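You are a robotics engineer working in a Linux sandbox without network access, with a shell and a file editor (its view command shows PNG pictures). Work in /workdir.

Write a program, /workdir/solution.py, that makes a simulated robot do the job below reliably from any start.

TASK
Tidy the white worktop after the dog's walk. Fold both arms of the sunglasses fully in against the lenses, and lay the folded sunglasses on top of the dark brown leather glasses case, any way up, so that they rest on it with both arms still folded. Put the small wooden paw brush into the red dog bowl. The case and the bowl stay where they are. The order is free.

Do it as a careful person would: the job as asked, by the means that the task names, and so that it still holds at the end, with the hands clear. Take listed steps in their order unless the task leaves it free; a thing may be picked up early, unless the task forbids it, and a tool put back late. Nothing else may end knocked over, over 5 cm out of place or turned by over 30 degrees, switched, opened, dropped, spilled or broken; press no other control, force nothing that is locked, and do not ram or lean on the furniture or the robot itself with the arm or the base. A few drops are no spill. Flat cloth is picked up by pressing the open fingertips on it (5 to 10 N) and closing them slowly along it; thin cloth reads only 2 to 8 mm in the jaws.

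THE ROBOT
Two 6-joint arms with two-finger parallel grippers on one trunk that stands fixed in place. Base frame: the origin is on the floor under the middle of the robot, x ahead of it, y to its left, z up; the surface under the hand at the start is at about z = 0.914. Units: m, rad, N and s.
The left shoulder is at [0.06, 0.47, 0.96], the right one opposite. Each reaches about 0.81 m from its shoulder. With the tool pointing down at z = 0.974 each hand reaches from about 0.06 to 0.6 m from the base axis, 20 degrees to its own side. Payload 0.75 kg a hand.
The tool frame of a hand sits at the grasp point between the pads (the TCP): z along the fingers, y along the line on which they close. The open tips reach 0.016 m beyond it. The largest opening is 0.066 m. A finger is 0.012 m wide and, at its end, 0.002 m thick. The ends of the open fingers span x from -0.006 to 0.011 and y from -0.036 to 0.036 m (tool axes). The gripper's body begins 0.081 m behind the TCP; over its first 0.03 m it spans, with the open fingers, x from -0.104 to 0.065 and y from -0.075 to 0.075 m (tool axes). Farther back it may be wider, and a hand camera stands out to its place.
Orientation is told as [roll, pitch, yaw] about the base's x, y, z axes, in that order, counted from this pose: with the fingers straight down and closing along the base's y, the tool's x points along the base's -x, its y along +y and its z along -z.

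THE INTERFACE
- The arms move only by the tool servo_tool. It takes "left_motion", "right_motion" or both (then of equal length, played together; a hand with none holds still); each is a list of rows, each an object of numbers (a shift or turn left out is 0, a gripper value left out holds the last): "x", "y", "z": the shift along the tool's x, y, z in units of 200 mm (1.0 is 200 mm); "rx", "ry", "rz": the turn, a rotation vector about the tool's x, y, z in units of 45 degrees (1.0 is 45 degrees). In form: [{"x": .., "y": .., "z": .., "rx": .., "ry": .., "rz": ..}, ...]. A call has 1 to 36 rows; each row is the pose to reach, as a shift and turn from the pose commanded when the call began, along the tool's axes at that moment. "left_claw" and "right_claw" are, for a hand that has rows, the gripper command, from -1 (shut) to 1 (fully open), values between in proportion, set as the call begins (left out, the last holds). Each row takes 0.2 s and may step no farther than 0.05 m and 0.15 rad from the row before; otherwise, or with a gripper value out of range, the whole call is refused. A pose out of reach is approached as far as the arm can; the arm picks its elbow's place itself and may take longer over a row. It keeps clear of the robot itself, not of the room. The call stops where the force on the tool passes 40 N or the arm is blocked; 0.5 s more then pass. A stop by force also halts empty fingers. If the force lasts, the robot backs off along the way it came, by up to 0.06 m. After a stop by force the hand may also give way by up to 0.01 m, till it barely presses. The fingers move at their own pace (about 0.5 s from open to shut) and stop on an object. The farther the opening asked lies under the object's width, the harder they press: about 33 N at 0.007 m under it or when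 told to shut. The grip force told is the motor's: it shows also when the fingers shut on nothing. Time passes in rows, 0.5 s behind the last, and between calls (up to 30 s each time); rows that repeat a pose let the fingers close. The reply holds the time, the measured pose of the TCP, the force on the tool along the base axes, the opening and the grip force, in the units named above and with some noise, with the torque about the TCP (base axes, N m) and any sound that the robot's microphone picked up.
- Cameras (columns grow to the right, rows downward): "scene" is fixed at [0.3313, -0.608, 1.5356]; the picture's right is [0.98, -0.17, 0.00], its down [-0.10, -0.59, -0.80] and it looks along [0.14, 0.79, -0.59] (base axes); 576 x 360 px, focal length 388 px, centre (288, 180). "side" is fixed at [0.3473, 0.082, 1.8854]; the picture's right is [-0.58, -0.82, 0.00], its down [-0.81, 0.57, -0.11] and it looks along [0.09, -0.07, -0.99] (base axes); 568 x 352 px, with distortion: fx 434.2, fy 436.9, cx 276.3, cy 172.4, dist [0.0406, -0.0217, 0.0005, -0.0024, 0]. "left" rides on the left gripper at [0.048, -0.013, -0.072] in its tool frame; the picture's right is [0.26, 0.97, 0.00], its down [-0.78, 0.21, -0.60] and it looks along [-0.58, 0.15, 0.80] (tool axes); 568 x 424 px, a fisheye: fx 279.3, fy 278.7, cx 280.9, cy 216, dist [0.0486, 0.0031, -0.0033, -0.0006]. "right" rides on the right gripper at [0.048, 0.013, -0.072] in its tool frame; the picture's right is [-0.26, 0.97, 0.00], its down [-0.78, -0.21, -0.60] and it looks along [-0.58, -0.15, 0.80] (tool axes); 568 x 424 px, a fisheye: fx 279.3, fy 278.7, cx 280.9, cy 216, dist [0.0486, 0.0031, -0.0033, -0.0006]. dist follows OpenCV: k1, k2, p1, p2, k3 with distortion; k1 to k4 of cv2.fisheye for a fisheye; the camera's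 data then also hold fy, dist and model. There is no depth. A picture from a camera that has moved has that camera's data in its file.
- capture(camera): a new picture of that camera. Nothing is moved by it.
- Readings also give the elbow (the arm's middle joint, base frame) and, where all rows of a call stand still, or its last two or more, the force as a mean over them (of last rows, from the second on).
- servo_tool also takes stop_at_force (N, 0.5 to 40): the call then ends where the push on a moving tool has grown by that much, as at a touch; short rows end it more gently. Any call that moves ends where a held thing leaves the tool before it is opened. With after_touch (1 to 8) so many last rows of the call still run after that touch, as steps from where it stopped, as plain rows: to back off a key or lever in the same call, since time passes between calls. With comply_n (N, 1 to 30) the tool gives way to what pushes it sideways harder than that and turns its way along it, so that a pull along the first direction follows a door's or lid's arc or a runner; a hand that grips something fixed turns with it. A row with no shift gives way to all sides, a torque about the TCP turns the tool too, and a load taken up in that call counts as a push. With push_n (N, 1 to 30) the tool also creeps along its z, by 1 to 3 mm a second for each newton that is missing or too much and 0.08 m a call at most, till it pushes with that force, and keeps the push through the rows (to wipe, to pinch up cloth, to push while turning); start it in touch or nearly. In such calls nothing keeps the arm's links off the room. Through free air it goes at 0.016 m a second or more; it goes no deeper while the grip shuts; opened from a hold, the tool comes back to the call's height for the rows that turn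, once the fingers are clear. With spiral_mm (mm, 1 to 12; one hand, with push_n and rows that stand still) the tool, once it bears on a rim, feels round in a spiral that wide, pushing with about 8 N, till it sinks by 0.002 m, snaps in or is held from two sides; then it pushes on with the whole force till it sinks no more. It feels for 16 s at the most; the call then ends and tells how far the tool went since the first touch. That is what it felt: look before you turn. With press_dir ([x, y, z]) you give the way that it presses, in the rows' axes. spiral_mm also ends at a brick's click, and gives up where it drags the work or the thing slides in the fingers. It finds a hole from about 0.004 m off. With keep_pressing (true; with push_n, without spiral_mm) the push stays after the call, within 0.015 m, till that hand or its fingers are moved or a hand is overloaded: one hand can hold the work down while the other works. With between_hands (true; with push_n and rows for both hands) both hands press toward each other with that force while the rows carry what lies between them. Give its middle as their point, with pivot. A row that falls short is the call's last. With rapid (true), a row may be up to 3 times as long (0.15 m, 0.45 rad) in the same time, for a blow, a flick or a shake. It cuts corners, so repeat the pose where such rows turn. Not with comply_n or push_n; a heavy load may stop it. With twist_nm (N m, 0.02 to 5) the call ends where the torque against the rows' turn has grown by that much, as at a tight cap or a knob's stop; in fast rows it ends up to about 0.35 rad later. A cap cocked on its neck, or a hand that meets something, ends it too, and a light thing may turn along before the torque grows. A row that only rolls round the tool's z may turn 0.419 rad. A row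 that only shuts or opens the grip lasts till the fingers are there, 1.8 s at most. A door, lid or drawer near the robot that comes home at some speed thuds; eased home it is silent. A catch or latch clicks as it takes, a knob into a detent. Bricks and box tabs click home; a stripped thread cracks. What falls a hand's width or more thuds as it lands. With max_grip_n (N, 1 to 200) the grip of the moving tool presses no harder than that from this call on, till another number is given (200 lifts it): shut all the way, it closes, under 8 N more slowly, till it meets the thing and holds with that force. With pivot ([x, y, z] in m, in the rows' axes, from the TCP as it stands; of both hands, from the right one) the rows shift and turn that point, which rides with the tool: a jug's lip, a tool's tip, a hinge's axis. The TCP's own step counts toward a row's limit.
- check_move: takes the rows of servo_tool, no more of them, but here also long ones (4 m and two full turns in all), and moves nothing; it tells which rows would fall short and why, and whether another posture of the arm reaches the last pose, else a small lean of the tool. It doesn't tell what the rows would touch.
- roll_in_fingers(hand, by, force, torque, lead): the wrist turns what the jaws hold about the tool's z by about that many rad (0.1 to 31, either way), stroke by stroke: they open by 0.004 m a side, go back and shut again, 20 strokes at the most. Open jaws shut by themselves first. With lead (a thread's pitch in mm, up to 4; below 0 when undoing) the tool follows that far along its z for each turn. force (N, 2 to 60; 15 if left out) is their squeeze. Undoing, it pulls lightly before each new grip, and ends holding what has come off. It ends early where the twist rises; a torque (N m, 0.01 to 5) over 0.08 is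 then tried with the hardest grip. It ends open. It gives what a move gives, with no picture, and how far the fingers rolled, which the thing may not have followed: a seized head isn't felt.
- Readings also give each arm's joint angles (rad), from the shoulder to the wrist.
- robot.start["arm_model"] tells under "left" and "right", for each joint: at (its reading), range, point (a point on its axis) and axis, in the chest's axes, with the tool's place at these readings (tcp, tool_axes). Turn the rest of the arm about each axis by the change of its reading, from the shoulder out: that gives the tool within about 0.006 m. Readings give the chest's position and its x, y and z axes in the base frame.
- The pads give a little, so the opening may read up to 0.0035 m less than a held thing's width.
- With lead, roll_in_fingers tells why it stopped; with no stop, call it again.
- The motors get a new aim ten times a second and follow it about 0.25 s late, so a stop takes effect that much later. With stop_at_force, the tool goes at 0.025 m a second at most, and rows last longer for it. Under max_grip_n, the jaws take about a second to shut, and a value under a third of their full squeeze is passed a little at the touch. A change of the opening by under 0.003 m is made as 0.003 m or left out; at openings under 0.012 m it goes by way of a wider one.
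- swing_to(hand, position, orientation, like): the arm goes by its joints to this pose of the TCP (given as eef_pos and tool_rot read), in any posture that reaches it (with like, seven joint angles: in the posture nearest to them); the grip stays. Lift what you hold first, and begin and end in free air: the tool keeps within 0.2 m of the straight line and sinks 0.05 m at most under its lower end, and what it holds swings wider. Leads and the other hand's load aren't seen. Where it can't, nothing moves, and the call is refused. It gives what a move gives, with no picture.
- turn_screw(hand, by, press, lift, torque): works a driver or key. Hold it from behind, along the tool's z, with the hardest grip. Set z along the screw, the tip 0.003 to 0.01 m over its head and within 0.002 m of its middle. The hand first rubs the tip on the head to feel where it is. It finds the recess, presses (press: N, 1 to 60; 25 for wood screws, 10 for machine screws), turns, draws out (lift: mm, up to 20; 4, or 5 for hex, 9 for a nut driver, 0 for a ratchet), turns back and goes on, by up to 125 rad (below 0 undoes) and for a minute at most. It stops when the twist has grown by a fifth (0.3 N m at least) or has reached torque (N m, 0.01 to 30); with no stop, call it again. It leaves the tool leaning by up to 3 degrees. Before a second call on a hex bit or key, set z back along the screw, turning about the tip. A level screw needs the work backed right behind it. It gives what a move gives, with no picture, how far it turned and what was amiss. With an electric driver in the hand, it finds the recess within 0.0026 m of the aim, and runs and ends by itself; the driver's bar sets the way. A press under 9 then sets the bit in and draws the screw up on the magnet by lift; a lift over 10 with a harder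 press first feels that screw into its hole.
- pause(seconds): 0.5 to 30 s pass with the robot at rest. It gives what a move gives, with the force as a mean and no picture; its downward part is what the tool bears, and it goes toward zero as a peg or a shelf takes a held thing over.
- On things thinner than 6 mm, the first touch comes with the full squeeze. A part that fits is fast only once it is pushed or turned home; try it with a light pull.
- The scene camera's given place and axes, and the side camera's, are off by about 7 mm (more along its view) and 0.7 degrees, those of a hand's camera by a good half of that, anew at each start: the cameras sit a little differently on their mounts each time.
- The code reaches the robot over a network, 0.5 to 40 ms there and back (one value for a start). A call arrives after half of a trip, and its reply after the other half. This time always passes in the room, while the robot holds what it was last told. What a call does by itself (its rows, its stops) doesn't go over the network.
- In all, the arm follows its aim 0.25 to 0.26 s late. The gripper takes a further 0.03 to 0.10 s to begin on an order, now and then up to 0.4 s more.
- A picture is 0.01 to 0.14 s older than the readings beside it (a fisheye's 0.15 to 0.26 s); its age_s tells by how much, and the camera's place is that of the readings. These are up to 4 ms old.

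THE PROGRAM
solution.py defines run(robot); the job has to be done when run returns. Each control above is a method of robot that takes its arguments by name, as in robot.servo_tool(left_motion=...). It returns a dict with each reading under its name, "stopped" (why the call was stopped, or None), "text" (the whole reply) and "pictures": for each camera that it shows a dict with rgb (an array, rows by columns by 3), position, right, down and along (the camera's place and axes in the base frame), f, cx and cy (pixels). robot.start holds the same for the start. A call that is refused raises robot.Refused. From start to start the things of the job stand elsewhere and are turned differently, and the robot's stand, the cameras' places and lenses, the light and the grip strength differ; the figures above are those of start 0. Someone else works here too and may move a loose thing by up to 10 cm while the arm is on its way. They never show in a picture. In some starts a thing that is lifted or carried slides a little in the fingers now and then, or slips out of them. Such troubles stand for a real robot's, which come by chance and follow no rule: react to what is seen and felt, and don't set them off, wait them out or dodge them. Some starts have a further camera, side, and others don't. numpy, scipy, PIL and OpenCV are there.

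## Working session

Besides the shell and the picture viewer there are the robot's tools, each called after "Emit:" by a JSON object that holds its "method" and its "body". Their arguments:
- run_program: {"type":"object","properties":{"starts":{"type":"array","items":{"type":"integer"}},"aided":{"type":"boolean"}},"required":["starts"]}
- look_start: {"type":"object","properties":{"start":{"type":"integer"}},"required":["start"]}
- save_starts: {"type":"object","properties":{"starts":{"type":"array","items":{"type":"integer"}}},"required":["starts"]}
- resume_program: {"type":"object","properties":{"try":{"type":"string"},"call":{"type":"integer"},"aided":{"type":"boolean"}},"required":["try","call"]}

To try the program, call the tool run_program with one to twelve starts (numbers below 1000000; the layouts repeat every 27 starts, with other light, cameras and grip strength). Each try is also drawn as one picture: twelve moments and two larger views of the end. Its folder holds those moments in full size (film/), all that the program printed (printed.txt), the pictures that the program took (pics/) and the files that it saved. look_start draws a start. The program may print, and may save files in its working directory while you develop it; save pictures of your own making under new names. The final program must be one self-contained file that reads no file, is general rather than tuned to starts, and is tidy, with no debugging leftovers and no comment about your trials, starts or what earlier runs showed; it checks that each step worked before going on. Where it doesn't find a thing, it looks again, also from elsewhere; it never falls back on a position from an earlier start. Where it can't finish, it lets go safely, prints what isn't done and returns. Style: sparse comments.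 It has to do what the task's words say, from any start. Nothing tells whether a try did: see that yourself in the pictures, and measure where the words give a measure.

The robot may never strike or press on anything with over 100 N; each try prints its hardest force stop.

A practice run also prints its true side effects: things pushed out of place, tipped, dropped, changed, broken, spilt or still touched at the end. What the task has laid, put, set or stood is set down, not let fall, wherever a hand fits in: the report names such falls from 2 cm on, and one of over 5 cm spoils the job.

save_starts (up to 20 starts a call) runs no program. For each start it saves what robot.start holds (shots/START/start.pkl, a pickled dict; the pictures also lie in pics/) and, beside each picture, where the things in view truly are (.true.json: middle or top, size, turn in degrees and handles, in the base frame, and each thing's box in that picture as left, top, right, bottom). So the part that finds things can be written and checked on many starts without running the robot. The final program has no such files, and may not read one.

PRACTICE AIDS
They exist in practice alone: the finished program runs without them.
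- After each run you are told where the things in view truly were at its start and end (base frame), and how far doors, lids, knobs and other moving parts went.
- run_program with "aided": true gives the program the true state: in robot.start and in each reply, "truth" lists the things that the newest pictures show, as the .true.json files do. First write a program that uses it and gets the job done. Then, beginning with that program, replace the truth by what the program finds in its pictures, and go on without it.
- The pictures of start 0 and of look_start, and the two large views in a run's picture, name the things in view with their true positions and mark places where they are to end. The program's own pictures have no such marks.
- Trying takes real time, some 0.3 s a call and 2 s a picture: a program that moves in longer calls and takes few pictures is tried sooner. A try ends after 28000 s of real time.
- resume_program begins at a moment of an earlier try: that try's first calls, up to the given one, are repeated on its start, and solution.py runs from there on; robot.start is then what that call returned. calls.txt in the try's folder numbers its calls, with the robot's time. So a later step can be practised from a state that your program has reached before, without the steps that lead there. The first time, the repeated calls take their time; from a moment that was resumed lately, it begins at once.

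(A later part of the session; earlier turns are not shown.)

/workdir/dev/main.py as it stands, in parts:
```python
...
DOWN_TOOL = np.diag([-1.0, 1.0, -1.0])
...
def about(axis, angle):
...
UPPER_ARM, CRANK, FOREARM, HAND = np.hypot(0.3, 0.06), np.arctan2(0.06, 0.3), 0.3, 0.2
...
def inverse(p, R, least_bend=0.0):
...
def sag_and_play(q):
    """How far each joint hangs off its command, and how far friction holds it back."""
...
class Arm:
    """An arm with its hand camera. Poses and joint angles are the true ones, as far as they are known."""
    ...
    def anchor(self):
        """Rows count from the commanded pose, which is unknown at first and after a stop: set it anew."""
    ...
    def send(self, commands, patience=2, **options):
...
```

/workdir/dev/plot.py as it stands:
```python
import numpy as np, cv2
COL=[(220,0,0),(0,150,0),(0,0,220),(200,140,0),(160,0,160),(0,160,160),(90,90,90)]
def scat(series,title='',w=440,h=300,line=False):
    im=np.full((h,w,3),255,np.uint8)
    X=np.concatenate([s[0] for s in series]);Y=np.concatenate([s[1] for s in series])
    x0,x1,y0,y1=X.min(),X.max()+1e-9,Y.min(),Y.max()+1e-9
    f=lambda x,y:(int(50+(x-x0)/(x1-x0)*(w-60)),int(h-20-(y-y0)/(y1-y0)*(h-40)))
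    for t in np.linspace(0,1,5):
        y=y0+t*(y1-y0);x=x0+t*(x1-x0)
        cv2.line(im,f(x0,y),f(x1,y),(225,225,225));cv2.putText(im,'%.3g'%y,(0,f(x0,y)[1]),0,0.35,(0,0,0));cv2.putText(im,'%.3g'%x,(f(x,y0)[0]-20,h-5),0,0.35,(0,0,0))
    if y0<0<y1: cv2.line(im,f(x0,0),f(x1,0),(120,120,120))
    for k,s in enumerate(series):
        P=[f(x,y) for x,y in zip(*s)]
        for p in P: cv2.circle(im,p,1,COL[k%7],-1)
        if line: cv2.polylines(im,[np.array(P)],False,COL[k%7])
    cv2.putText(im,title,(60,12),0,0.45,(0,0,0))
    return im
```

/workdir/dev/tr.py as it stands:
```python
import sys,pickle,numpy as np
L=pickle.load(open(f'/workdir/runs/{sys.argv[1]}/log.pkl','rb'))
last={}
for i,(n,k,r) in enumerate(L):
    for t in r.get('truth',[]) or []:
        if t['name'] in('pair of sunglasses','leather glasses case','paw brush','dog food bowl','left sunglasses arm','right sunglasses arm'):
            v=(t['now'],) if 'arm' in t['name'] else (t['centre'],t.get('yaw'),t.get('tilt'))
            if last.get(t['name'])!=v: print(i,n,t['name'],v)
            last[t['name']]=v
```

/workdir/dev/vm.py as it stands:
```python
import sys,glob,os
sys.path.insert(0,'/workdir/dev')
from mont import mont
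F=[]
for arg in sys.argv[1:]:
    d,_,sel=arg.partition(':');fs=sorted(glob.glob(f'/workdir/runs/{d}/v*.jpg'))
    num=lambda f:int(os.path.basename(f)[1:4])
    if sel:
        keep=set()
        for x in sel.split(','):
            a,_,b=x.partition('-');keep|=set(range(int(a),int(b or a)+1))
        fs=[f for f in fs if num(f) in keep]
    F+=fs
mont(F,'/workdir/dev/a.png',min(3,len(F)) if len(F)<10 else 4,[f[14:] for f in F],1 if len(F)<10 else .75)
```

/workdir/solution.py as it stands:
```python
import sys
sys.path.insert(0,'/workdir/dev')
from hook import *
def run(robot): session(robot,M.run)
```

Emit:
{"method": "run_program", "body": {"starts": [18,10,16,15,20,22,23,26], "aided": true}}

```text
start 18: the program ran to its end; ended at 207 s after 89 calls; force stops 0; side effects: none; picture: runs/018_start18/film.png
truly, at the start (base frame, m): left sunglasses arm middle [0.491, -0.031, 0.997], turned to 0.0 degrees (shut 0.0, open 87.0); right sunglasses arm middle [0.482, -0.172, 0.997], turned to 0.0 degrees (shut 0.0, open 87.0); pair of sunglasses middle [0.484, -0.102, 0.917], turned -94.0 degrees; leather glasses case middle [0.391, 0.041, 0.93], turned 83.0 degrees; paw brush middle [0.577, -0.003, 0.931], turned -56.0 degrees; dog food bowl middle [0.528, 0.233, 0.941], turned -93.0 degrees
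truly, at the end (base frame, m): left sunglasses arm middle [0.392, 0.035, 0.958], turned to 87.0 degrees (shut 0.0, open 87.0); right sunglasses arm middle [0.392, 0.034, 0.965], turned to 81.8 degrees (shut 0.0, open 87.0); pair of sunglasses middle [0.391, 0.035, 0.95], turned -97.0 degrees; leather glasses case middle [0.391, 0.041, 0.93], turned 83.0 degrees; paw brush middle [0.536, 0.229, 0.941], turned -30.0 degrees; dog food bowl middle [0.528, 0.233, 0.941], turned -93.0 degrees; right drawer middle [0.546, -0.507, 0.741], slid to 0.0 (shut 0.0, open 0.42)
truly, parts that move: left sunglasses arm turns from 0 (shut) to 87 (open) degrees: 0 at the start, 0 to 87 on the way, 87 at the end; right sunglasses arm turns from 0 (shut) to 87 (open) degrees: 0 at the start, 0 to 81.8 on the way, 81.8 at the end; right drawer slides from 0 (shut) to 420 (open) mm: 0 at the start, 0 to 0 on the way, 0 at the end; jar clasp turns from 0 (shut) to 75 (open) degrees: 0 at the start, 0 to 0 on the way, 0 at the end; left drawer slides from 0 (shut) to 420 (open) mm: 0 at the start, 0 to 0 on the way, 0 at the end; crate bolt slides from 0 (shut) to 43 (open) mm: 0 at the start, 0 to 0 on the way, 0 at the end; treat jar lid turns from 0 (shut) to 150 (open) degrees: -0 at the start, -0 to -0 on the way, -0 at the end

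calls 89 sim 206.7 real 192

start 10: the program ran to its end; ended at 456 s after 151 calls; force stops 5, the hardest at 40 N; side effects: none; picture: runs/018_start10/film.png
truly, at the start (base frame, m): left sunglasses arm middle [0.494, -0.032, 0.997], turned to 0.0 degrees (shut 0.0, open 87.0); right sunglasses arm middle [0.483, -0.173, 0.997], turned to 0.0 degrees (shut 0.0, open 87.0); pair of sunglasses middle [0.486, -0.102, 0.917], turned -95.0 degrees; leather glasses case middle [0.417, 0.12, 0.93], turned 68.0 degrees; paw brush middle [0.569, 0.015, 0.931], turned 82.0 degrees; dog food bowl middle [0.6, 0.2, 0.941], turned -95.0 degrees
truly, at the end (base frame, m): left sunglasses arm middle [0.417, 0.115, 0.958], turned to 87.0 degrees (shut 0.0, open 87.0); right sunglasses arm middle [0.417, 0.114, 0.965], turned to 81.8 degrees (shut 0.0, open 87.0); pair of sunglasses middle [0.416, 0.115, 0.95], turned -112.0 degrees; leather glasses case middle [0.417, 0.12, 0.93], turned 68.0 degrees; paw brush middle [0.599, 0.198, 0.941], turned 138.0 degrees; dog food bowl middle [0.6, 0.2, 0.941], turned -95.0 degrees; right drawer middle [0.54, -0.509, 0.741], slid to 0.0 (shut 0.0, open 0.42)
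truly, parts that move: left sunglasses arm turns from 0 (shut) to 87 (open) degrees: 0 at the start, 0 to 87 on the way, 87 at the end; right sunglasses arm turns from 0 (shut) to 87 (open) degrees: 0 at the start, 0 to 81.8 on the way, 81.8 at the end; right drawer slides from 0 (shut) to 420 (open) mm: 0 at the start, 0 to 0 on the way, 0 at the end; jar clasp turns from 0 (shut) to 75 (open) degrees: 0 at the start, 0 to 0 on the way, 0 at the end; left drawer slides from 0 (shut) to 420 (open) mm: 0 at the start, 0 to 0 on the way, 0 at the end; crate bolt slides from 0 (shut) to 43 (open) mm: 0 at the start, 0 to 0 on the way, 0 at the end; treat jar lid turns from 0 (shut) to 150 (open) degrees: -0 at the start, -0 to -0 on the way, -0 at the end
   !! 48 stopped in row 4 (left hand): the force on the tool passed its limit a {}
   !! 50 stopped in row 10 (left hand): the force on the tool passed its limit  {}
   !! 53 stopped in row 24 (left hand): the force on the tool passed its limit  {}
Setback: the left arm stopped in row 24 (left hand): the force on the tool passed its limi
   !! 87 stopped in row 17 (left hand): the force on the tool passed its limit  {}
   !! 91 stopped in row 25 (left hand): the force on the tool passed its limit  {}
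calls 151 sim 455.7 real 393

start 16: the program ran to its end; ended at 383 s after 137 calls; force stops 0; side effects: none; picture: runs/018_start16/film.png
truly, at the start (base frame, m): left sunglasses arm middle [0.495, -0.015, 0.997], turned to 0.0 degrees (shut 0.0, open 87.0); right sunglasses arm middle [0.493, -0.157, 0.997], turned to 0.0 degrees (shut 0.0, open 87.0); pair of sunglasses middle [0.492, -0.086, 0.917], turned -91.0 degrees; leather glasses case middle [0.375, 0.004, 0.93], turned -57.0 degrees; paw brush middle [0.55, 0.054, 0.931], turned 64.0 degrees; dog food bowl middle [0.513, 0.254, 0.941], turned 29.0 degrees
truly, at the end (base frame, m): left sunglasses arm middle [0.373, 0.015, 0.958], turned to 87.0 degrees (shut 0.0, open 87.0); right sunglasses arm middle [0.373, 0.015, 0.965], turned to 81.8 degrees (shut 0.0, open 87.0); pair of sunglasses middle [0.372, 0.015, 0.95], turned -57.0 degrees; leather glasses case middle [0.376, 0.005, 0.93], turned -57.0 degrees; paw brush middle [0.513, 0.255, 0.941], turned 132.0 degrees; dog food bowl middle [0.513, 0.254, 0.941], turned 29.0 degrees; right drawer middle [0.573, -0.488, 0.741], slid to 0.0 (shut 0.0, open 0.42)
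truly, parts that move: left sunglasses arm turns from 0 (shut) to 87 (open) degrees: 0 at the start, 0 to 87 on the way, 87 at the end; right sunglasses arm turns from 0 (shut) to 87 (open) degrees: 0 at the start, 0 to 81.9 on the way, 81.8 at the end; right drawer slides from 0 (shut) to 420 (open) mm: 0 at the start, 0 to 0 on the way, 0 at the end; left drawer slides from 0 (shut) to 420 (open) mm: 0 at the start, 0 to 0 on the way, 0 at the end; jar clasp turns from 0 (shut) to 75 (open) degrees: 0 at the start, 0 to 0 on the way, 0 at the end; crate bolt slides from 0 (shut) to 43 (open) mm: 0 at the start, 0 to 0 on the way, 0 at the end
   !! 53 stopped in row 1 (left hand): the held thing left the tool; the comman {}
Setback: the left arm stopped in row 1 (left hand): the held thing left the tool; the comm
calls 137 sim 382.4 real 326

start 15: the program ran to its end; ended at 238 s after 97 calls; force stops 0; side effects: none; picture: runs/018_start15/film.png
truly, at the start (base frame, m): left sunglasses arm middle [0.44, 0.074, 0.997], turned to 0.0 degrees (shut 0.0, open 87.0); right sunglasses arm middle [0.439, -0.067, 0.997], turned to 0.0 degrees (shut 0.0, open 87.0); pair of sunglasses middle [0.437, 0.004, 0.917], turned -90.0 degrees; leather glasses case middle [0.331, 0.103, 0.93], turned -70.0 degrees; paw brush middle [0.52, 0.146, 0.931], turned -75.0 degrees; dog food bowl middle [0.403, 0.371, 0.941], turned -24.0 degrees; jar clasp middle [0.674, 0.197, 1.08], turned to 0.0 degrees (shut 0.0, open 75.0); snap hook middle [0.627, 0.177, 0.931], turned -123.0 degrees
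truly, at the end (base frame, m): left sunglasses arm middle [0.328, 0.11, 0.958], turned to 87.0 degrees (shut 0.0, open 87.0); right sunglasses arm middle [0.329, 0.11, 0.965], turned to 81.8 degrees (shut 0.0, open 87.0); pair of sunglasses middle [0.328, 0.11, 0.95], turned -70.0 degrees; leather glasses case middle [0.331, 0.103, 0.93], turned -70.0 degrees; paw brush middle [0.404, 0.37, 0.941], turned -15.0 degrees; dog food bowl middle [0.403, 0.371, 0.941], turned -24.0 degrees; right drawer middle [0.521, -0.398, 0.741], slid to 0.0 (shut 0.0, open 0.42)
truly, parts that move: left sunglasses arm turns from 0 (shut) to 87 (open) degrees: 0 at the start, 0 to 87 on the way, 87 at the end; right sunglasses arm turns from 0 (shut) to 87 (open) degrees: 0 at the start, 0 to 81.8 on the way, 81.8 at the end; jar clasp turns from 0 (shut) to 75 (open) degrees: 0 at the start, 0 to 0 on the way, 0 at the end; right drawer slides from 0 (shut) to 420 (open) mm: 0 at the start, 0 to 0 on the way, 0 at the end; left drawer slides from 0 (shut) to 420 (open) mm: 0 at the start, 0 to 0 on the way, 0 at the end; crate bolt slides from 0 (shut) to 43 (open) mm: 0 at the start, 0 to 0 on the way, 0 at the end; treat jar lid turns from 0 (shut) to 150 (open) degrees: -0 at the start, -0 to -0 on the way, -0 at the end

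calls 97 sim 238.1 real 216

start 20: the program ran to its end; ended at 217 s after 98 calls; force stops 0; side effects: none; picture: runs/018_start20/film.png
truly, at the start (base frame, m): left sunglasses arm middle [0.468, -0.029, 0.997], turned to 0.0 degrees (shut 0.0, open 87.0); right sunglasses arm middle [0.464, -0.17, 0.997], turned to 0.0 degrees (shut 0.0, open 87.0); pair of sunglasses middle [0.463, -0.1, 0.917], turned -92.0 degrees; leather glasses case middle [0.348, 0.032, 0.93], turned -88.0 degrees; paw brush middle [0.503, 0.019, 0.931], turned 177.0 degrees; dog food bowl middle [0.451, 0.258, 0.941], turned 104.0 degrees; jar clasp middle [0.704, 0.089, 1.08], turned to 0.0 degrees (shut 0.0, open 75.0)
truly, at the end (base frame, m): left sunglasses arm middle [0.351, 0.041, 0.958], turned to 87.0 degrees (shut 0.0, open 87.0); right sunglasses arm middle [0.351, 0.04, 0.965], turned to 81.8 degrees (shut 0.0, open 87.0); pair of sunglasses middle [0.35, 0.041, 0.95], turned -88.0 degrees; leather glasses case middle [0.348, 0.032, 0.93], turned -88.0 degrees; paw brush middle [0.452, 0.259, 0.941], turned 150.0 degrees; dog food bowl middle [0.451, 0.258, 0.941], turned 104.0 degrees; right drawer middle [0.539, -0.503, 0.741], slid to 0.0 (shut 0.0, open 0.42)
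truly, parts that move: left sunglasses arm turns from 0 (shut) to 87 (open) degrees: 0 at the start, 0 to 87 on the way, 87 at the end; right sunglasses arm turns from 0 (shut) to 87 (open) degrees: 0 at the start, 0 to 81.8 on the way, 81.8 at the end; jar clasp turns from 0 (shut) to 75 (open) degrees: 0 at the start, 0 to 0 on the way, 0 at the end; right drawer slides from 0 (shut) to 420 (open) mm: 0 at the start, 0 to 0 on the way, 0 at the end; left drawer slides from 0 (shut) to 420 (open) mm: 0 at the start, 0 to 0 on the way, 0 at the end; crate bolt slides from 0 (shut) to 43 (open) mm: 0 at the start, 0 to 0 on the way, 0 at the end

calls 98 sim 217.2 real 203

start 22: the program ran to its end; ended at 238 s after 94 calls; force stops 0; side effects: none; picture: runs/018_start22/film.png
truly, at the start (base frame, m): left sunglasses arm middle [0.442, -0.12, 0.997], turned to 0.0 degrees (shut 0.0, open 87.0); right sunglasses arm middle [0.455, -0.261, 0.997], turned to 0.0 degrees (shut 0.0, open 87.0); pair of sunglasses middle [0.446, -0.191, 0.917], turned -85.0 degrees; leather glasses case middle [0.372, -0.057, 0.93], turned 5.0 degrees; paw brush middle [0.501, -0.071, 0.931], turned 95.0 degrees; dog food bowl middle [0.381, 0.125, 0.941], turned -111.0 degrees; velvet hanger middle [0.665, 0.483, 1.25], turned -175.0 degrees; velvet hanger middle [0.653, 0.608, 1.25], turned -175.0 degrees; lead loop clamp middle [0.661, -0.159, 0.931], turned 69.0 degrees; dotted dog lead middle [0.65, -0.114, 0.93], its own corners [[0.605, -0.04, 0.915], [0.658, -0.159, 0.915], [0.658, -0.159, 0.945], [0.605, -0.039, 0.945]], 19% lying open
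truly, at the end (base frame, m): left sunglasses arm middle [0.367, -0.057, 0.958], turned to 87.0 degrees (shut 0.0, open 87.0); right sunglasses arm middle [0.367, -0.058, 0.965], turned to 81.8 degrees (shut 0.0, open 87.0); pair of sunglasses middle [0.367, -0.056, 0.95], turned -176.0 degrees; leather glasses case middle [0.372, -0.057, 0.93], turned 5.0 degrees; paw brush middle [0.38, 0.124, 0.941], turned 59.0 degrees; dog food bowl middle [0.381, 0.125, 0.941], turned -111.0 degrees; crate bolt middle [0.307, -0.334, 0.641], slid to 0.0 (shut 0.0, open 0.043); velvet hanger middle [0.665, 0.483, 1.25], turned -175.0 degrees; right drawer middle [0.569, -0.582, 0.741], slid to 0.0 (shut 0.0, open 0.42); velvet hanger middle [0.653, 0.608, 1.25], turned -175.0 degrees
truly, parts that move: left sunglasses arm turns from 0 (shut) to 87 (open) degrees: 0 at the start, 0 to 87 on the way, 87 at the end; right sunglasses arm turns from 0 (shut) to 87 (open) degrees: 0 at the start, 0 to 81.8 on the way, 81.8 at the end; crate bolt slides from 0 (shut) to 43 (open) mm: 0 at the start, 0 to 0 on the way, 0 at the end; right drawer slides from 0 (shut) to 420 (open) mm: 0 at the start, 0 to 0 on the way, 0 at the end; left drawer slides from 0 (shut) to 420 (open) mm: 0 at the start, 0 to 0 on the way, 0 at the end; jar clasp turns from 0 (shut) to 75 (open) degrees: 0 at the start, 0 to 0 on the way, 0 at the end

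calls 94 sim 237.4 real 225

start 23: the program ran to its end; ended at 315 s after 119 calls; force stops 1, the hardest at 40 N; side effects: none; picture: runs/018_start23/film.png
truly, at the start (base frame, m): left sunglasses arm middle [0.492, -0.046, 0.997], turned to 0.0 degrees (shut 0.0, open 87.0); right sunglasses arm middle [0.48, -0.186, 0.997], turned to 0.0 degrees (shut 0.0, open 87.0); pair of sunglasses middle [0.484, -0.116, 0.917], turned -95.0 degrees; leather glasses case middle [0.415, 0.121, 0.93], turned -94.0 degrees; paw brush middle [0.559, 0.025, 0.931], turned 98.0 degrees; dog food bowl middle [0.6, 0.185, 0.941], turned -95.0 degrees
truly, at the end (base frame, m): left sunglasses arm middle [0.415, 0.135, 0.958], turned to 87.0 degrees (shut 0.0, open 87.0); right sunglasses arm middle [0.415, 0.135, 0.965], turned to 81.8 degrees (shut 0.0, open 87.0); pair of sunglasses middle [0.414, 0.135, 0.95], turned -92.0 degrees; leather glasses case middle [0.415, 0.121, 0.93], turned -94.0 degrees; paw brush middle [0.607, 0.18, 0.941], turned 136.0 degrees; dog food bowl middle [0.6, 0.185, 0.941], turned -95.0 degrees; right drawer middle [0.536, -0.523, 0.741], slid to 0.0 (shut 0.0, open 0.42)
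truly, parts that move: left sunglasses arm turns from 0 (shut) to 87 (open) degrees: 0 at the start, 0 to 87 on the way, 87 at the end; right sunglasses arm turns from 0 (shut) to 87 (open) degrees: 0 at the start, 0 to 81.8 on the way, 81.8 at the end; right drawer slides from 0 (shut) to 420 (open) mm: 0 at the start, 0 to 0 on the way, 0 at the end; left drawer slides from 0 (shut) to 420 (open) mm: 0 at the start, 0 to 0 on the way, 0 at the end; jar clasp turns from 0 (shut) to 75 (open) degrees: 0 at the start, 0 to 0 on the way, 0 at the end; crate bolt slides from 0 (shut) to 43 (open) mm: 0 at the start, 0 to 0 on the way, 0 at the end; treat jar lid turns from 0 (shut) to 150 (open) degrees: -0 at the start, -0 to -0 on the way, -0 at the end
Setback: lost sight of the sunglasses
   !! 65 stopped in row 3 (left hand): the force on the tool passed its limit a {}
calls 119 sim 314.9 real 294

start 26: the program ran to its end; ended at 365 s after 141 calls; force stops 2, the hardest at 40 N; side effects: none; picture: runs/018_start26/film.png
truly, at the start (base frame, m): left sunglasses arm middle [0.458, -0.023, 0.997], turned to 0.0 degrees (shut 0.0, open 87.0); right sunglasses arm middle [0.444, -0.163, 0.997], turned to 0.0 degrees (shut 0.0, open 87.0); pair of sunglasses middle [0.448, -0.093, 0.917], turned -96.0 degrees; leather glasses case middle [0.39, 0.167, 0.93], turned 68.0 degrees; paw brush middle [0.525, -0.02, 0.931], turned 77.0 degrees; dog food bowl middle [0.57, 0.206, 0.941], turned -96.0 degrees; jar clasp middle [0.703, 0.077, 1.08], turned to 0.0 degrees (shut 0.0, open 75.0)
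truly, at the end (base frame, m): left sunglasses arm middle [0.392, 0.162, 0.958], turned to 87.0 degrees (shut 0.0, open 87.0); right sunglasses arm middle [0.392, 0.161, 0.965], turned to 81.8 degrees (shut 0.0, open 87.0); pair of sunglasses middle [0.391, 0.162, 0.95], turned -112.0 degrees; leather glasses case middle [0.39, 0.167, 0.93], turned 68.0 degrees; paw brush middle [0.568, 0.208, 0.941], turned 149.0 degrees; dog food bowl middle [0.57, 0.206, 0.941], turned -96.0 degrees; right drawer middle [0.493, -0.501, 0.741], slid to 0.0 (shut 0.0, open 0.42)
truly, parts that move: left sunglasses arm turns from 0 (shut) to 87 (open) degrees: 0 at the start, 0 to 87 on the way, 87 at the end; right sunglasses arm turns from 0 (shut) to 87 (open) degrees: 0 at the start, 0 to 81.8 on the way, 81.8 at the end; jar clasp turns from 0 (shut) to 75 (open) degrees: 0 at the start, 0 to 0 on the way, 0 at the end; right drawer slides from 0 (shut) to 420 (open) mm: 0 at the start, 0 to 0 on the way, 0 at the end; left drawer slides from 0 (shut) to 420 (open) mm: 0 at the start, 0 to 0 on the way, 0 at the end; crate bolt slides from 0 (shut) to 43 (open) mm: 0 at the start, 0 to 0 on the way, 0 at the end; treat jar lid turns from 0 (shut) to 150 (open) degrees: -0 at the start, -0 to -0 on the way, -0 at the end
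Setback: lost sight of the sunglasses
   !! 120 stopped in row 3 (right hand): the force on the tool passed its limit  {}
   !! 122 stopped in row 21 (right hand): the force on the tool passed its limit {}
calls 141 sim 365.0 real 320
```

```bash
cd /workdir && cp -r src old/src4 && cat dev/stops.py; python dev/stops.py 018_start10:44-54; python dev/stops.py 018_start10:85-93;  python dev/stops.py 018_start23:62-68; python dev/stops.py 018_start26:117-124
```

```text
import sys,pickle,glob
sys.path.insert(0,'/workdir/dev')
from main import *
np.set_printoptions(suppress=True,linewidth=200,precision=2)
def rq(r,h):
    p=np.array(r[h+'_eef_pos'])-[.06,.47*(1 if h=='left' else -1),.96]
    return inverse(p,Rotation.from_euler('xyz',r[h+'_tool_rot']).as_matrix()@DOWN_TOOL)
if __name__=='__main__':
  for arg in sys.argv[1:]:
    f,_,sel=arg.partition(':');a,b=map(int,sel.split('-'))
    L=pickle.load(open(f'runs/{f}/log.pkl','rb'));last=L[0][2]
    for i,(n,k,r) in enumerate(L):
        h=k.get('hand') or next((h for h in('left','right') if h+'_motion' in k),None)
        if h:
            q=rq(r,h)
            if a<=i<=b: print(i,n[:5],h[0],len(k.get(h+'_motion',[])),'b',round(q[2]-CRANK,2),'dq',q-rq(last,h),'F',(about(2,-q[0])@r[h+'_contact_force']).round(),np.array(r[h+'_eef_pos'])*1e3,str(r['stopped'])[8:17],{k:v for k,v in r.items() if 'stopped' in k and k!='stopped' and 0})
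            last=r
45 servo l 4 b 0.54 dq [-0.  0.  0.  0. -0.  0.] F [ 1. -0.  4.] [567.4  24.8 943.9]  {}
46 servo l 26 b 0.47 dq [ 0.    0.01 -0.08  0.    0.06 -0.01] F [ 5. -1.  5.] [569.5  24.6 960.1]  {}
48 servo l 29 b 0.47 dq [ 0.   -0.03  0.01  0.    0.01  0.  ] F [-36.   0.  -9.] [568.8  27.7 978.9] in row 4  {}
49 swing l 0 b 0.47 dq [-0.  0. -0.  0. -0. -0.] F [30. -0.  5.] [569.4  27.4 976.8]  {}
50 servo l 33 b 0.49 dq [-0.   -0.02  0.02 -0.   -0.   -0.  ] F [-19.  -0.  -7.] [567.4  28.1 983.1] in row 10 {}
51 swing l 0 b 0.49 dq [ 0. -0.  0.  0. -0.  0.] F [17.  0.  3.] [567.9  28.2 983.3]  {}
52 servo l 35 b 0.47 dq [ 0.   -0.01 -0.02 -0.    0.04  0.  ] F [16. -0. -2.] [566.2  32.1 995.1]  {}
53 servo l 35 b 0.5 dq [ 0.   -0.01  0.03 -0.    0.   -0.  ] F [-2. -1.  1.] [562.6  35.2 988.6] in row 24 {}
54 swing l 0 b 0.49 dq [-0.   -0.   -0.    0.    0.01  0.  ] F [-18.   0.  -8.] [561.9  35.7 990.1]  {}
85 servo l 19 b 0.31 dq [ 0.    0.04 -0.1   0.01  0.08 -0.02] F [-38.  -1.  -6.] [566.9  13.5 949.7]  {}
87 servo l 36 b 0.35 dq [ 0.01 -0.09  0.04 -0.    0.04  0.01] F [-23.  -0.  -4.] [562.1  26.7 988. ] in row 17 {}
88 swing l 0 b 0.35 dq [ 0.  0. -0. -0.  0.  0.] F [-20.  -0. -10.] [561.9  26.8 988.2]  {}
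89 servo l 34 b 0.39 dq [ 0.   -0.02  0.04  0.   -0.01  0.  ] F [24. -0.  7.] [559.1  30.  983.9]  {}
90 servo l 34 b 0.4 dq [ 0.01 -0.08  0.01  0.02  0.05 -0.03] F [19. -1. -1.] [ 556.3   47.2 1026.6]  {}
91 servo l 34 b 0.43 dq [ 0.02 -0.03  0.03  0.08  0.01 -0.12] F [-7.  1. -4.] [ 569.2   73.4 1032.4] in row 25 {}
92 swing l 0 b 0.43 dq [ 0. -0.  0. -0.  0. -0.] F [-3. -0. -3.] [ 568.8   73.7 1032.1]  {}
93 servo l 35 b 0.51 dq [ 0.01 -0.01  0.07  0.02 -0.03 -0.02] F [13.  0.  6.] [ 568.9   82.1 1013.5]  {}
62 servo l 33 b 0.34 dq [ 0.07 -0.01  0.02  0.16  0.09 -0.23] F [28. -0. 10.] [ 589.1  172.1 1050.9]  {}
63 servo l 33 b 0.45 dq [ 0.02 -0.04  0.11  0.03 -0.06 -0.06] F [20.  0. 10.] [ 592.6  188.  1038.8]  {}
65 servo l 35 b 0.48 dq [ 0.   -0.02  0.03 -0.   -0.02 -0.  ] F [-2. -0.  1.] [ 591.8  188.4 1043.5] in row 3  {}
66 swing l 0 b 0.48 dq [-0.  0.  0.  0. -0. -0.] F [27.  0. 10.] [ 592.2  188.2 1043.1]  {}
67 servo l 33 b 0.52 dq [ 0.   -0.    0.04 -0.   -0.04 -0.01] F [19. -1.  0.] [ 593.2  186.9 1031.8]  {}
68 servo l 33 b 0.6 dq [-0.   -0.02  0.08  0.   -0.06 -0.02] F [15. -0.  5.] [ 592.6  187.4 1016.5]  {}
117 servo r 30 b 0.41 dq [ 0.1   0.09 -0.23 -0.08  0.03  0.2 ] F [-4. -1.  1.] [ 395.1   96.9 1018.8]  {}
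118 servo r 29 b 0.36 dq [ 0.06  0.07 -0.05 -0.05 -0.02  0.12] F [3. 0. 1.] [373.9 123.3 992.1]  {}
120 servo r 20 b 0.38 dq [-0.   -0.02  0.01  0.   -0.02 -0.  ] F [18.  0.  8.] [ 374.6  123.9 1000.3] in row 3  {}
121 swing r 0 b 0.38 dq [ 0. -0.  0. -0.  0.  0.] F [11.  0.  0.] [ 374.6  123.7 1000.8]  {}
122 servo r 34 b 0.44 dq [ 0.   -0.01  0.06  0.   -0.05  0.  ] F [21.  0.  7.] [374.  124.3 990.2] in row 21 {}
123 swing r 0 b 0.44 dq [-0.  0.  0.  0.  0. -0.] F [-5. -0. -4.] [373.9 123.8 989.7]  {}
124 servo r 22 b 0.44 dq [ 0. -0.  0.  0.  0.  0.] F [-1.  0. -8.] [373.3 123.4 988.4]  {}
```

```bash
cd /workdir && grep -n -B8 -A4 "Setback" runs/018_start23/full.txt | cut -c1-200; echo; grep -n -B8 -A4 "Setback" runs/018_start26/full.txt | cut -c1-200; python dev/tr.py 018_start23 | head -20;  python dev/tr.py 018_start26 | head -30
```

```text
15-  16 settle [ 0.8 -0.   1.8] [12.6, 12.2, 1.2]
16-  17 follow right [ 471. -121.  985.] lag [-0.7 -0.5  1.3] t 49.2
17-  18 follow right [ 444. -111. 1007.] lag [-0.8  0.5  0.7] t 52.0
18-  19 grip (0.066,) 0.0659 0.0
19-  20 look right | sungl [ 481 -120  914] y-5 t0 f[87.  1.] [1. 1.] | paw b [559  22 914] y97 t0 | missed []
20-  21 grip (0.0,) 0.0 24.2
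21-  22 follow right [ 468. -224.  978.] lag [-1.7 -1.3 -4.4] t 59.4
22-  23 look right |  | missed ['sunglasses']
23:Setback: lost sight of the sunglasses
24-23 RECOVER
25-23 RECOVER
26-23 FOLD
27-  24 follow right [ 442. -121. 1006.] lag [ 0.  -1.1 -0.1] t 62.5

78-  79 follow right [ 454. -180.  976.] lag [ 1.7 -0.9 -0.7] t 209.9
79-  80 look right | sungl [448 -94 915] y-5 t1 f[87. 82.] [0. 0.] | missed []
80-  81 follow right [ 450. -155.  950.] lag [ 1.9  0.4 -0.6] t 212.3
81-  82 look right | sungl [448 -94 915] y-5 t1 f[87. 82.] [0. 0.] | missed []
82-  83 follow right [ 449. -148.  941.] lag [ 2.1 -0.3 -0.7] t 213.9
83-  87 settle [-0.3  1.  -1.2] [18.4, 7.9, -2.5]
84-  88 follow right [ 445. -140.  933.] lag [-0.8 -1.6  0.5] t 219.4
85-  89 look right |  | missed ['sunglasses']
86:Setback: lost sight of the sunglasses
87-89 RECOVER
88-  90 follow right [ 446. -165.  958.] lag [-3.  -1.8 -0.5] t 223.1
89-90 RECOVER
90-90 TRANSFER sunglasses glasses case
0 start left sunglasses arm (0.0,)
0 start right sunglasses arm (0.0,)
0 start pair of sunglasses ([0.484, -0.116, 0.917], -95.0, 89)
0 start leather glasses case ([0.415, 0.121, 0.93], -94.0, 0)
0 start paw brush ([0.559, 0.025, 0.931], 98.0, 0)
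0 start dog food bowl ([0.6, 0.185, 0.941], -95.0, 0)
14 servo_tool left sunglasses arm (1.0,)
15 servo_tool left sunglasses arm (87.0,)
15 servo_tool pair of sunglasses ([0.483, -0.117, 0.917], -95.0, 89)
17 servo_tool pair of sunglasses ([0.482, -0.117, 0.917], -95.0, 89)
22 servo_tool right sunglasses arm (0.1,)
22 servo_tool pair of sunglasses ([0.471, -0.053, 0.917], -87.0, 89)
23 capture pair of sunglasses ([0.47, -0.049, 0.917], -87.0, 89)
24 servo_tool pair of sunglasses ([0.466, -0.024, 0.917], -87.0, 89)
33 servo_tool right sunglasses arm (81.8,)
33 servo_tool pair of sunglasses ([0.466, -0.023, 0.917], -87.0, 89)
58 servo_tool paw brush ([0.558, 0.026, 0.931], 98.0, 0)
59 servo_tool paw brush ([0.558, 0.025, 0.955], 98.0, 1)
61 servo_tool paw brush ([0.572, 0.093, 1.039], 113.0, 3)
62 servo_tool paw brush ([0.598, 0.168, 1.033], 132.0, 8)
0 start left sunglasses arm (0.0,)
0 start right sunglasses arm (0.0,)
0 start pair of sunglasses ([0.448, -0.093, 0.917], -96.0, 89)
0 start leather glasses case ([0.39, 0.167, 0.93], 68.0, 0)
0 start paw brush ([0.525, -0.02, 0.931], 77.0, 0)
0 start dog food bowl ([0.57, 0.206, 0.941], -96.0, 0)
13 servo_tool left sunglasses arm (87.0,)
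13 servo_tool pair of sunglasses ([0.447, -0.094, 0.917], -95.0, 89)
15 servo_tool pair of sunglasses ([0.445, -0.095, 0.917], -95.0, 89)
22 servo_tool right sunglasses arm (81.7,)
22 servo_tool pair of sunglasses ([0.446, -0.095, 0.917], -94.0, 89)
24 servo_tool right sunglasses arm (81.8,)
24 servo_tool pair of sunglasses ([0.445, -0.095, 0.917], -94.0, 89)
53 servo_tool paw brush ([0.528, -0.019, 0.931], 86.0, 1)
54 servo_tool paw brush ([0.527, -0.019, 0.953], 85.0, 2)
55 capture paw brush ([0.527, -0.018, 0.953], 85.0, 2)
56 servo_tool paw brush ([0.519, 0.01, 1.021], 86.0, 4)
57 servo_tool paw brush ([0.526, 0.047, 1.05], 91.0, 4)
58 servo_tool paw brush ([0.565, 0.207, 1.012], 150.0, 10)
60 servo_tool paw brush ([0.57, 0.203, 1.012], 149.0, 18)
62 servo_tool paw brush ([0.571, 0.204, 0.949], 148.0, 12)
63 servo_tool paw brush ([0.572, 0.203, 0.956], 149.0, 11)
64 servo_tool paw brush ([0.573, 0.205, 0.955], 149.0, 11)
66 servo_tool paw brush ([0.571, 0.206, 0.952], 149.0, 9)
67 servo_tool paw brush ([0.568, 0.208, 0.941], 149.0, 0)
113 servo_tool pair of sunglasses ([0.445, -0.093, 0.917], -92.0, 90)
114 servo_tool pair of sunglasses ([0.445, -0.094, 0.937], -92.0, 90)
116 servo_tool pair of sunglasses ([0.427, 0.088, 0.965], -104.0, 90)
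117 servo_tool pair of sunglasses ([0.408, 0.138, 0.997], -108.0, 91)
118 servo_tool pair of sunglasses ([0.389, 0.163, 0.97], -111.0, 90)
```

```bash
cd /workdir && cat dev/tau.py; cat dev/t_why.py; python dev/t_why.py 018_start26:glasses:89 2>&1 | tail; python dev/vm.py 018_start26:82,89
```

```text
from stops import *
from plot import scat
def wr(q):
    p,R,_=forward(q);return p-HAND*R[...,2]
def jac(q): return (wr(q+1e-6*np.eye(6)[:3])-wr(q)).T/1e-6
def tau(r,h,lam=.055):
    q=rq(r,h);J=jac(q);w=np.array(r[h+'_contact_force']);return J.T@w+lam**2*np.linalg.solve(J,w)
if __name__=='__main__':
  cols=[]
  for c,f in enumerate(['017_start10','017_start16','017_start18','017_start17']):
    L=pickle.load(open(f'runs/{f}/log.pkl','rb'));S=[]
    for h in('left','right'):
      S.append(np.array([[rq(r,h)[2]-CRANK,*tau(r,h,float(sys.argv[1]))] for n,k,r in L if h+'_motion' in k]))
    cols.append(np.vstack([scat([(D[:,0],D[:,j]) for D in S],f'{f} tau{j}') for j in(1,2,3)]))
  cv2.imwrite('dev/a.png',np.hstack(cols)[...,::-1])
"""RUN:thing:calls - replays the whole program on the log (as far as its calls agree) and tells why a look failed"""
import sys,pickle
sys.path.insert(0,'/workdir/dev')
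from t_flat import *
for arg in sys.argv[1:]:
  f,name,sel=arg.split(':');sel=[int(x) for x in sel.split(',')]
  for i,w,e in replay(f):
    if i>max(sel): break
    t=getattr(w,name)
    if i in sel:
        pic=w.take_picture(e);known=t.pose
        sl=w.slopes(e,t,known.p);doubt=np.sqrt(np.diag(sl@w.covariance@sl.T))
        fit=t.fit(pic,known,0.004+2.5*doubt[:3].max(),max(.05,doubt[3:5].max()))
        s=known.step_to(fit);chi=s@np.linalg.inv(sl@w.covariance@sl.T+fit.noise)@s if fit.noise is not None else -1
        print(f,i,f'seen {fit.seen:.2f} sup {fit.support:.2f} con {fit.contrast:.2f} chi {chi:.0f} el {unit(pic.p-known.p)[2]:.2f}',(s*1e3).round(1),(doubt*1e3).round(1),fit.arms_seen)
    w.look(e,t)
018_start26 89 seen 1.00 sup 0.49 con 1.00 chi 8 el 0.27 [ -2.6  -1.1  -0.8  -9.6 -11.   22.7] [1.7 1.6 1.8 7.3 8.  7.2] [0. 0.]
```

View /workdir/dev/a.png

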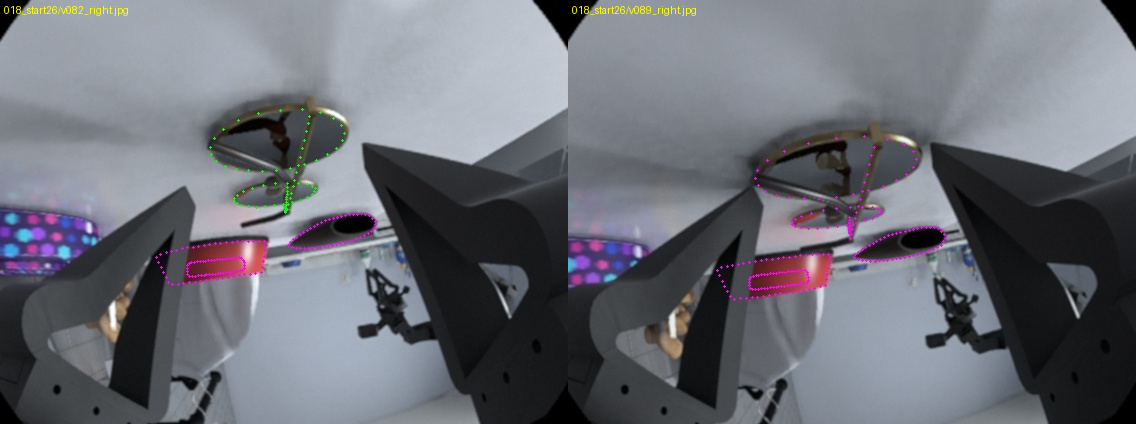

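```bash
cd /workdir && cat > dev/x_force.py <<'EOF'
import sys
sys.path.insert(0,'/workdir/dev')
from main import *
import pickle
def run(robot):
    a=Arm(robot,'left');out=open('full.txt','w')
    def Q(bend,z=0.30):
        r=np.sqrt(UPPER_ARM**2+FOREARM**2+2*UPPER_ARM*FOREARM*np.cos(bend))
        R=about(2,-.6)@about(1,-.6)@DOWN_TOOL
        w=about(2,-.6)@[np.sqrt(r*r-z*z),0,z]
        return inverse(w+HAND*R[:,2],R)
    def raw(cs):
        try: a.send(cs,0);return 0
        except Setback as e:
            print('   ',str(e)[:60],round(a.read[2]-CRANK,2),file=out);a.anchor();return 1
    def go(q):
        for _ in range(8):
            if not raw([cmd(q,0,0)]*3): break
    def cmd(q,s1,s2):
        sag,play=sag_and_play(q);return q-sag+play*[0,s1,s2,0,0,0]
    def F(): return (about(2,-a.read[0])@a.reply['left_contact_force']).round()
    a.anchor();go(Q(1.2));go(Q(.42))
    for i in range(8):
        q=a.read.copy();raw([cmd(Q(.42),0,0)]*3);print('hold',F(),((a.read-q)*1e3).round(1)[1:3],((a.read-Q(.42))*1e3).round(1)[1:3],file=out)
    for s in((1,1),(-1,-1),(.5,.5),(-.5,-.5),(.7,-.7),(-.7,.7),(0,0))*2:
        q=a.read.copy();raw([cmd(Q(.42),*s)]*3);print('load',s,F(),((a.read-q)*1e3).round(1)[1:3],((a.read-Q(.42))*1e3).round(1)[1:3],file=out)
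    def plain(n):
        def f(b0,b1):
            s=np.sign(b1-b0);return [cmd(Q(b),-s,s) for b in np.linspace(b0,b1,n+1)[1:]]+[cmd(Q(b1),-s,s)]*2
        return f
    def stairs(n,rows,idle,wait=2):
        def f(b0,b1):
            cs=[];bs=np.linspace(b0,b1,n+1)
            for x,y in zip(bs,bs[1:]):
                A,B=Q(x),Q(y);C=(A+B)/2;C[1:3]=np.minimum(A,B)[1:3]
                for u,v,s in((A,C,-1),(C,B,1)):
                    sides=(s,idle*s) if abs(v-u)[1]>1e-6 else (idle*s,s)
                    cs+=[cmd(u,idle*s,idle*s)]+[cmd(q,*sides) for q in np.linspace(u,v,rows+1)[1:]]+[cmd(v,*sides)]*wait
            return cs
        return f
    res={}
    for name,f in dict(fast=plain(3),mid=plain(8),slow=plain(30),st1=stairs(1,6,.3),st1b=stairs(1,6,.8),st4=stairs(4,1,.3),st4b=stairs(4,1,.8),st4c=stairs(4,1,.8,1)).items():
        r=[]
        for b0,b1 in((.3,.65),(.65,.3))*4:
            go(Q(b0));print(name,b0,file=out);r.append(raw(f(b0,b1)));print('   F',F(),file=out)
        print(name,r)
EOF
cp dev/x_force.py solution.py
```

```text
(no output)
```

Emit:
{"method": "run_program", "body": {"starts": [10,23], "aided": true}}

```text
start 10: the program ran to its end; ended at 356 s after 174 calls; force stops 21, the hardest at 40 N; side effects: none; picture: runs/019_start10/film.png
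truly, at the start (base frame, m): left sunglasses arm middle [0.494, -0.032, 0.997], turned to 0.0 degrees (shut 0.0, open 87.0); right sunglasses arm middle [0.483, -0.173, 0.997], turned to 0.0 degrees (shut 0.0, open 87.0); pair of sunglasses middle [0.486, -0.102, 0.917], turned -95.0 degrees; leather glasses case middle [0.417, 0.12, 0.93], turned 68.0 degrees; paw brush middle [0.569, 0.015, 0.931], turned 82.0 degrees; dog food bowl middle [0.6, 0.2, 0.941], turned -95.0 degrees
truly, at the end (base frame, m): left sunglasses arm middle [0.494, -0.032, 0.997], turned to 0.0 degrees (shut 0.0, open 87.0); right sunglasses arm middle [0.483, -0.173, 0.997], turned to 0.0 degrees (shut 0.0, open 87.0); pair of sunglasses middle [0.486, -0.102, 0.917], turned -95.0 degrees; leather glasses case middle [0.417, 0.12, 0.93], turned 68.0 degrees; paw brush middle [0.569, 0.015, 0.931], turned 82.0 degrees; dog food bowl middle [0.6, 0.2, 0.941], turned -95.0 degrees; jar clasp middle [0.736, 0.074, 1.08], turned to 0.0 degrees (shut 0.0, open 75.0); dog biscuit middle [0.749, 0.105, 1.021], turned -44.0 degrees; dog biscuit middle [0.745, 0.117, 0.998], turned 78.0 degrees; treat jar lid middle [0.767, 0.099, 1.131], turned to -0.0 degrees (shut 0.0, open 150.0); dog biscuit middle [0.752, 0.144, 0.991], turned -134.0 degrees; snap hook middle [0.687, 0.057, 0.931], turned -127.0 degrees; dog biscuit middle [0.758, 0.117, 0.979], turned 157.0 degrees; dog biscuit middle [0.742, 0.137, 0.959], turned -113.0 degrees; dog biscuit middle [0.781, 0.119, 1.007], turned -54.0 degrees; dog biscuit middle [0.751, 0.1, 0.958], turned 61.0 degrees
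truly, parts that move: left sunglasses arm turns from 0 (shut) to 87 (open) degrees: 0 at the start, 0 to 0 on the way, 0 at the end; right sunglasses arm turns from 0 (shut) to 87 (open) degrees: 0 at the start, 0 to 0 on the way, 0 at the end; jar clasp turns from 0 (shut) to 75 (open) degrees: 0 at the start, 0 to 0 on the way, 0 at the end; treat jar lid turns from 0 (shut) to 150 (open) degrees: -0 at the start, -0 to -0 on the way, -0 at the end
fast [1, 0, 0, 0, 0, 0, 1, 0]
mid [1, 0, 0, 0, 1, 0, 1, 0]
slow [1, 0, 1, 0, 1, 0, 1, 0]
st1 [1, 0, 0, 0, 0, 0, 1, 0]
st1b [1, 0, 0, 0, 0, 0, 0, 0]
st4 [0, 0, 0, 0, 1, 0, 1, 0]
st4b [0, 0, 1, 0, 1, 0, 1, 0]
st4c [1, 0, 1, 0, 0, 0, 1, 0]

start 23: the program ran to its end; ended at 397 s after 158 calls; force stops 5, the hardest at 40 N; side effects: none; picture: runs/019_start23/film.png
truly, at the start (base frame, m): left sunglasses arm middle [0.492, -0.046, 0.997], turned to 0.0 degrees (shut 0.0, open 87.0); right sunglasses arm middle [0.48, -0.186, 0.997], turned to 0.0 degrees (shut 0.0, open 87.0); pair of sunglasses middle [0.484, -0.116, 0.917], turned -95.0 degrees; leather glasses case middle [0.415, 0.121, 0.93], turned -94.0 degrees; paw brush middle [0.559, 0.025, 0.931], turned 98.0 degrees; dog food bowl middle [0.6, 0.185, 0.941], turned -95.0 degrees
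truly, at the end (base frame, m): left sunglasses arm middle [0.492, -0.046, 0.997], turned to 0.0 degrees (shut 0.0, open 87.0); right sunglasses arm middle [0.48, -0.186, 0.997], turned to 0.0 degrees (shut 0.0, open 87.0); pair of sunglasses middle [0.484, -0.116, 0.917], turned -95.0 degrees; leather glasses case middle [0.415, 0.121, 0.93], turned -94.0 degrees; paw brush middle [0.559, 0.025, 0.931], turned 98.0 degrees; dog food bowl middle [0.6, 0.185, 0.941], turned -95.0 degrees; jar clasp middle [0.735, 0.059, 1.08], turned to 0.0 degrees (shut 0.0, open 75.0); dog biscuit middle [0.748, 0.09, 1.021], turned -44.0 degrees; treat jar lid middle [0.766, 0.084, 1.131], turned to -0.0 degrees (shut 0.0, open 150.0); dog biscuit middle [0.744, 0.102, 0.998], turned 77.0 degrees; dog biscuit middle [0.752, 0.129, 0.991], turned -134.0 degrees; dog biscuit middle [0.742, 0.122, 0.959], turned -114.0 degrees; dog biscuit middle [0.757, 0.102, 0.979], turned 156.0 degrees; snap hook middle [0.687, 0.042, 0.931], turned -127.0 degrees; dog biscuit middle [0.78, 0.104, 1.007], turned -55.0 degrees; dog biscuit middle [0.75, 0.085, 0.958], turned 60.0 degrees
truly, parts that move: left sunglasses arm turns from 0 (shut) to 87 (open) degrees: 0 at the start, 0 to 0 on the way, 0 at the end; right sunglasses arm turns from 0 (shut) to 87 (open) degrees: 0 at the start, 0 to 0 on the way, 0 at the end; jar clasp turns from 0 (shut) to 75 (open) degrees: 0 at the start, 0 to 0 on the way, 0 at the end; treat jar lid turns from 0 (shut) to 150 (open) degrees: -0 at the start, -0 to -0 on the way, -0 at the end
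fast [0, 0, 0, 0, 0, 0, 0, 0]
mid [0, 0, 0, 0, 0, 0, 0, 0]
slow [0, 0, 1, 0, 0, 0, 0, 0]
st1 [0, 0, 0, 0, 0, 0, 0, 0]
st1b [0, 0, 0, 0, 0, 0, 0, 0]
st4 [1, 0, 0, 0, 0, 0, 0, 0]
st4b [0, 0, 0, 0, 0, 0, 0, 0]
st4c [0, 0, 1, 0, 1, 0, 1, 0]
```

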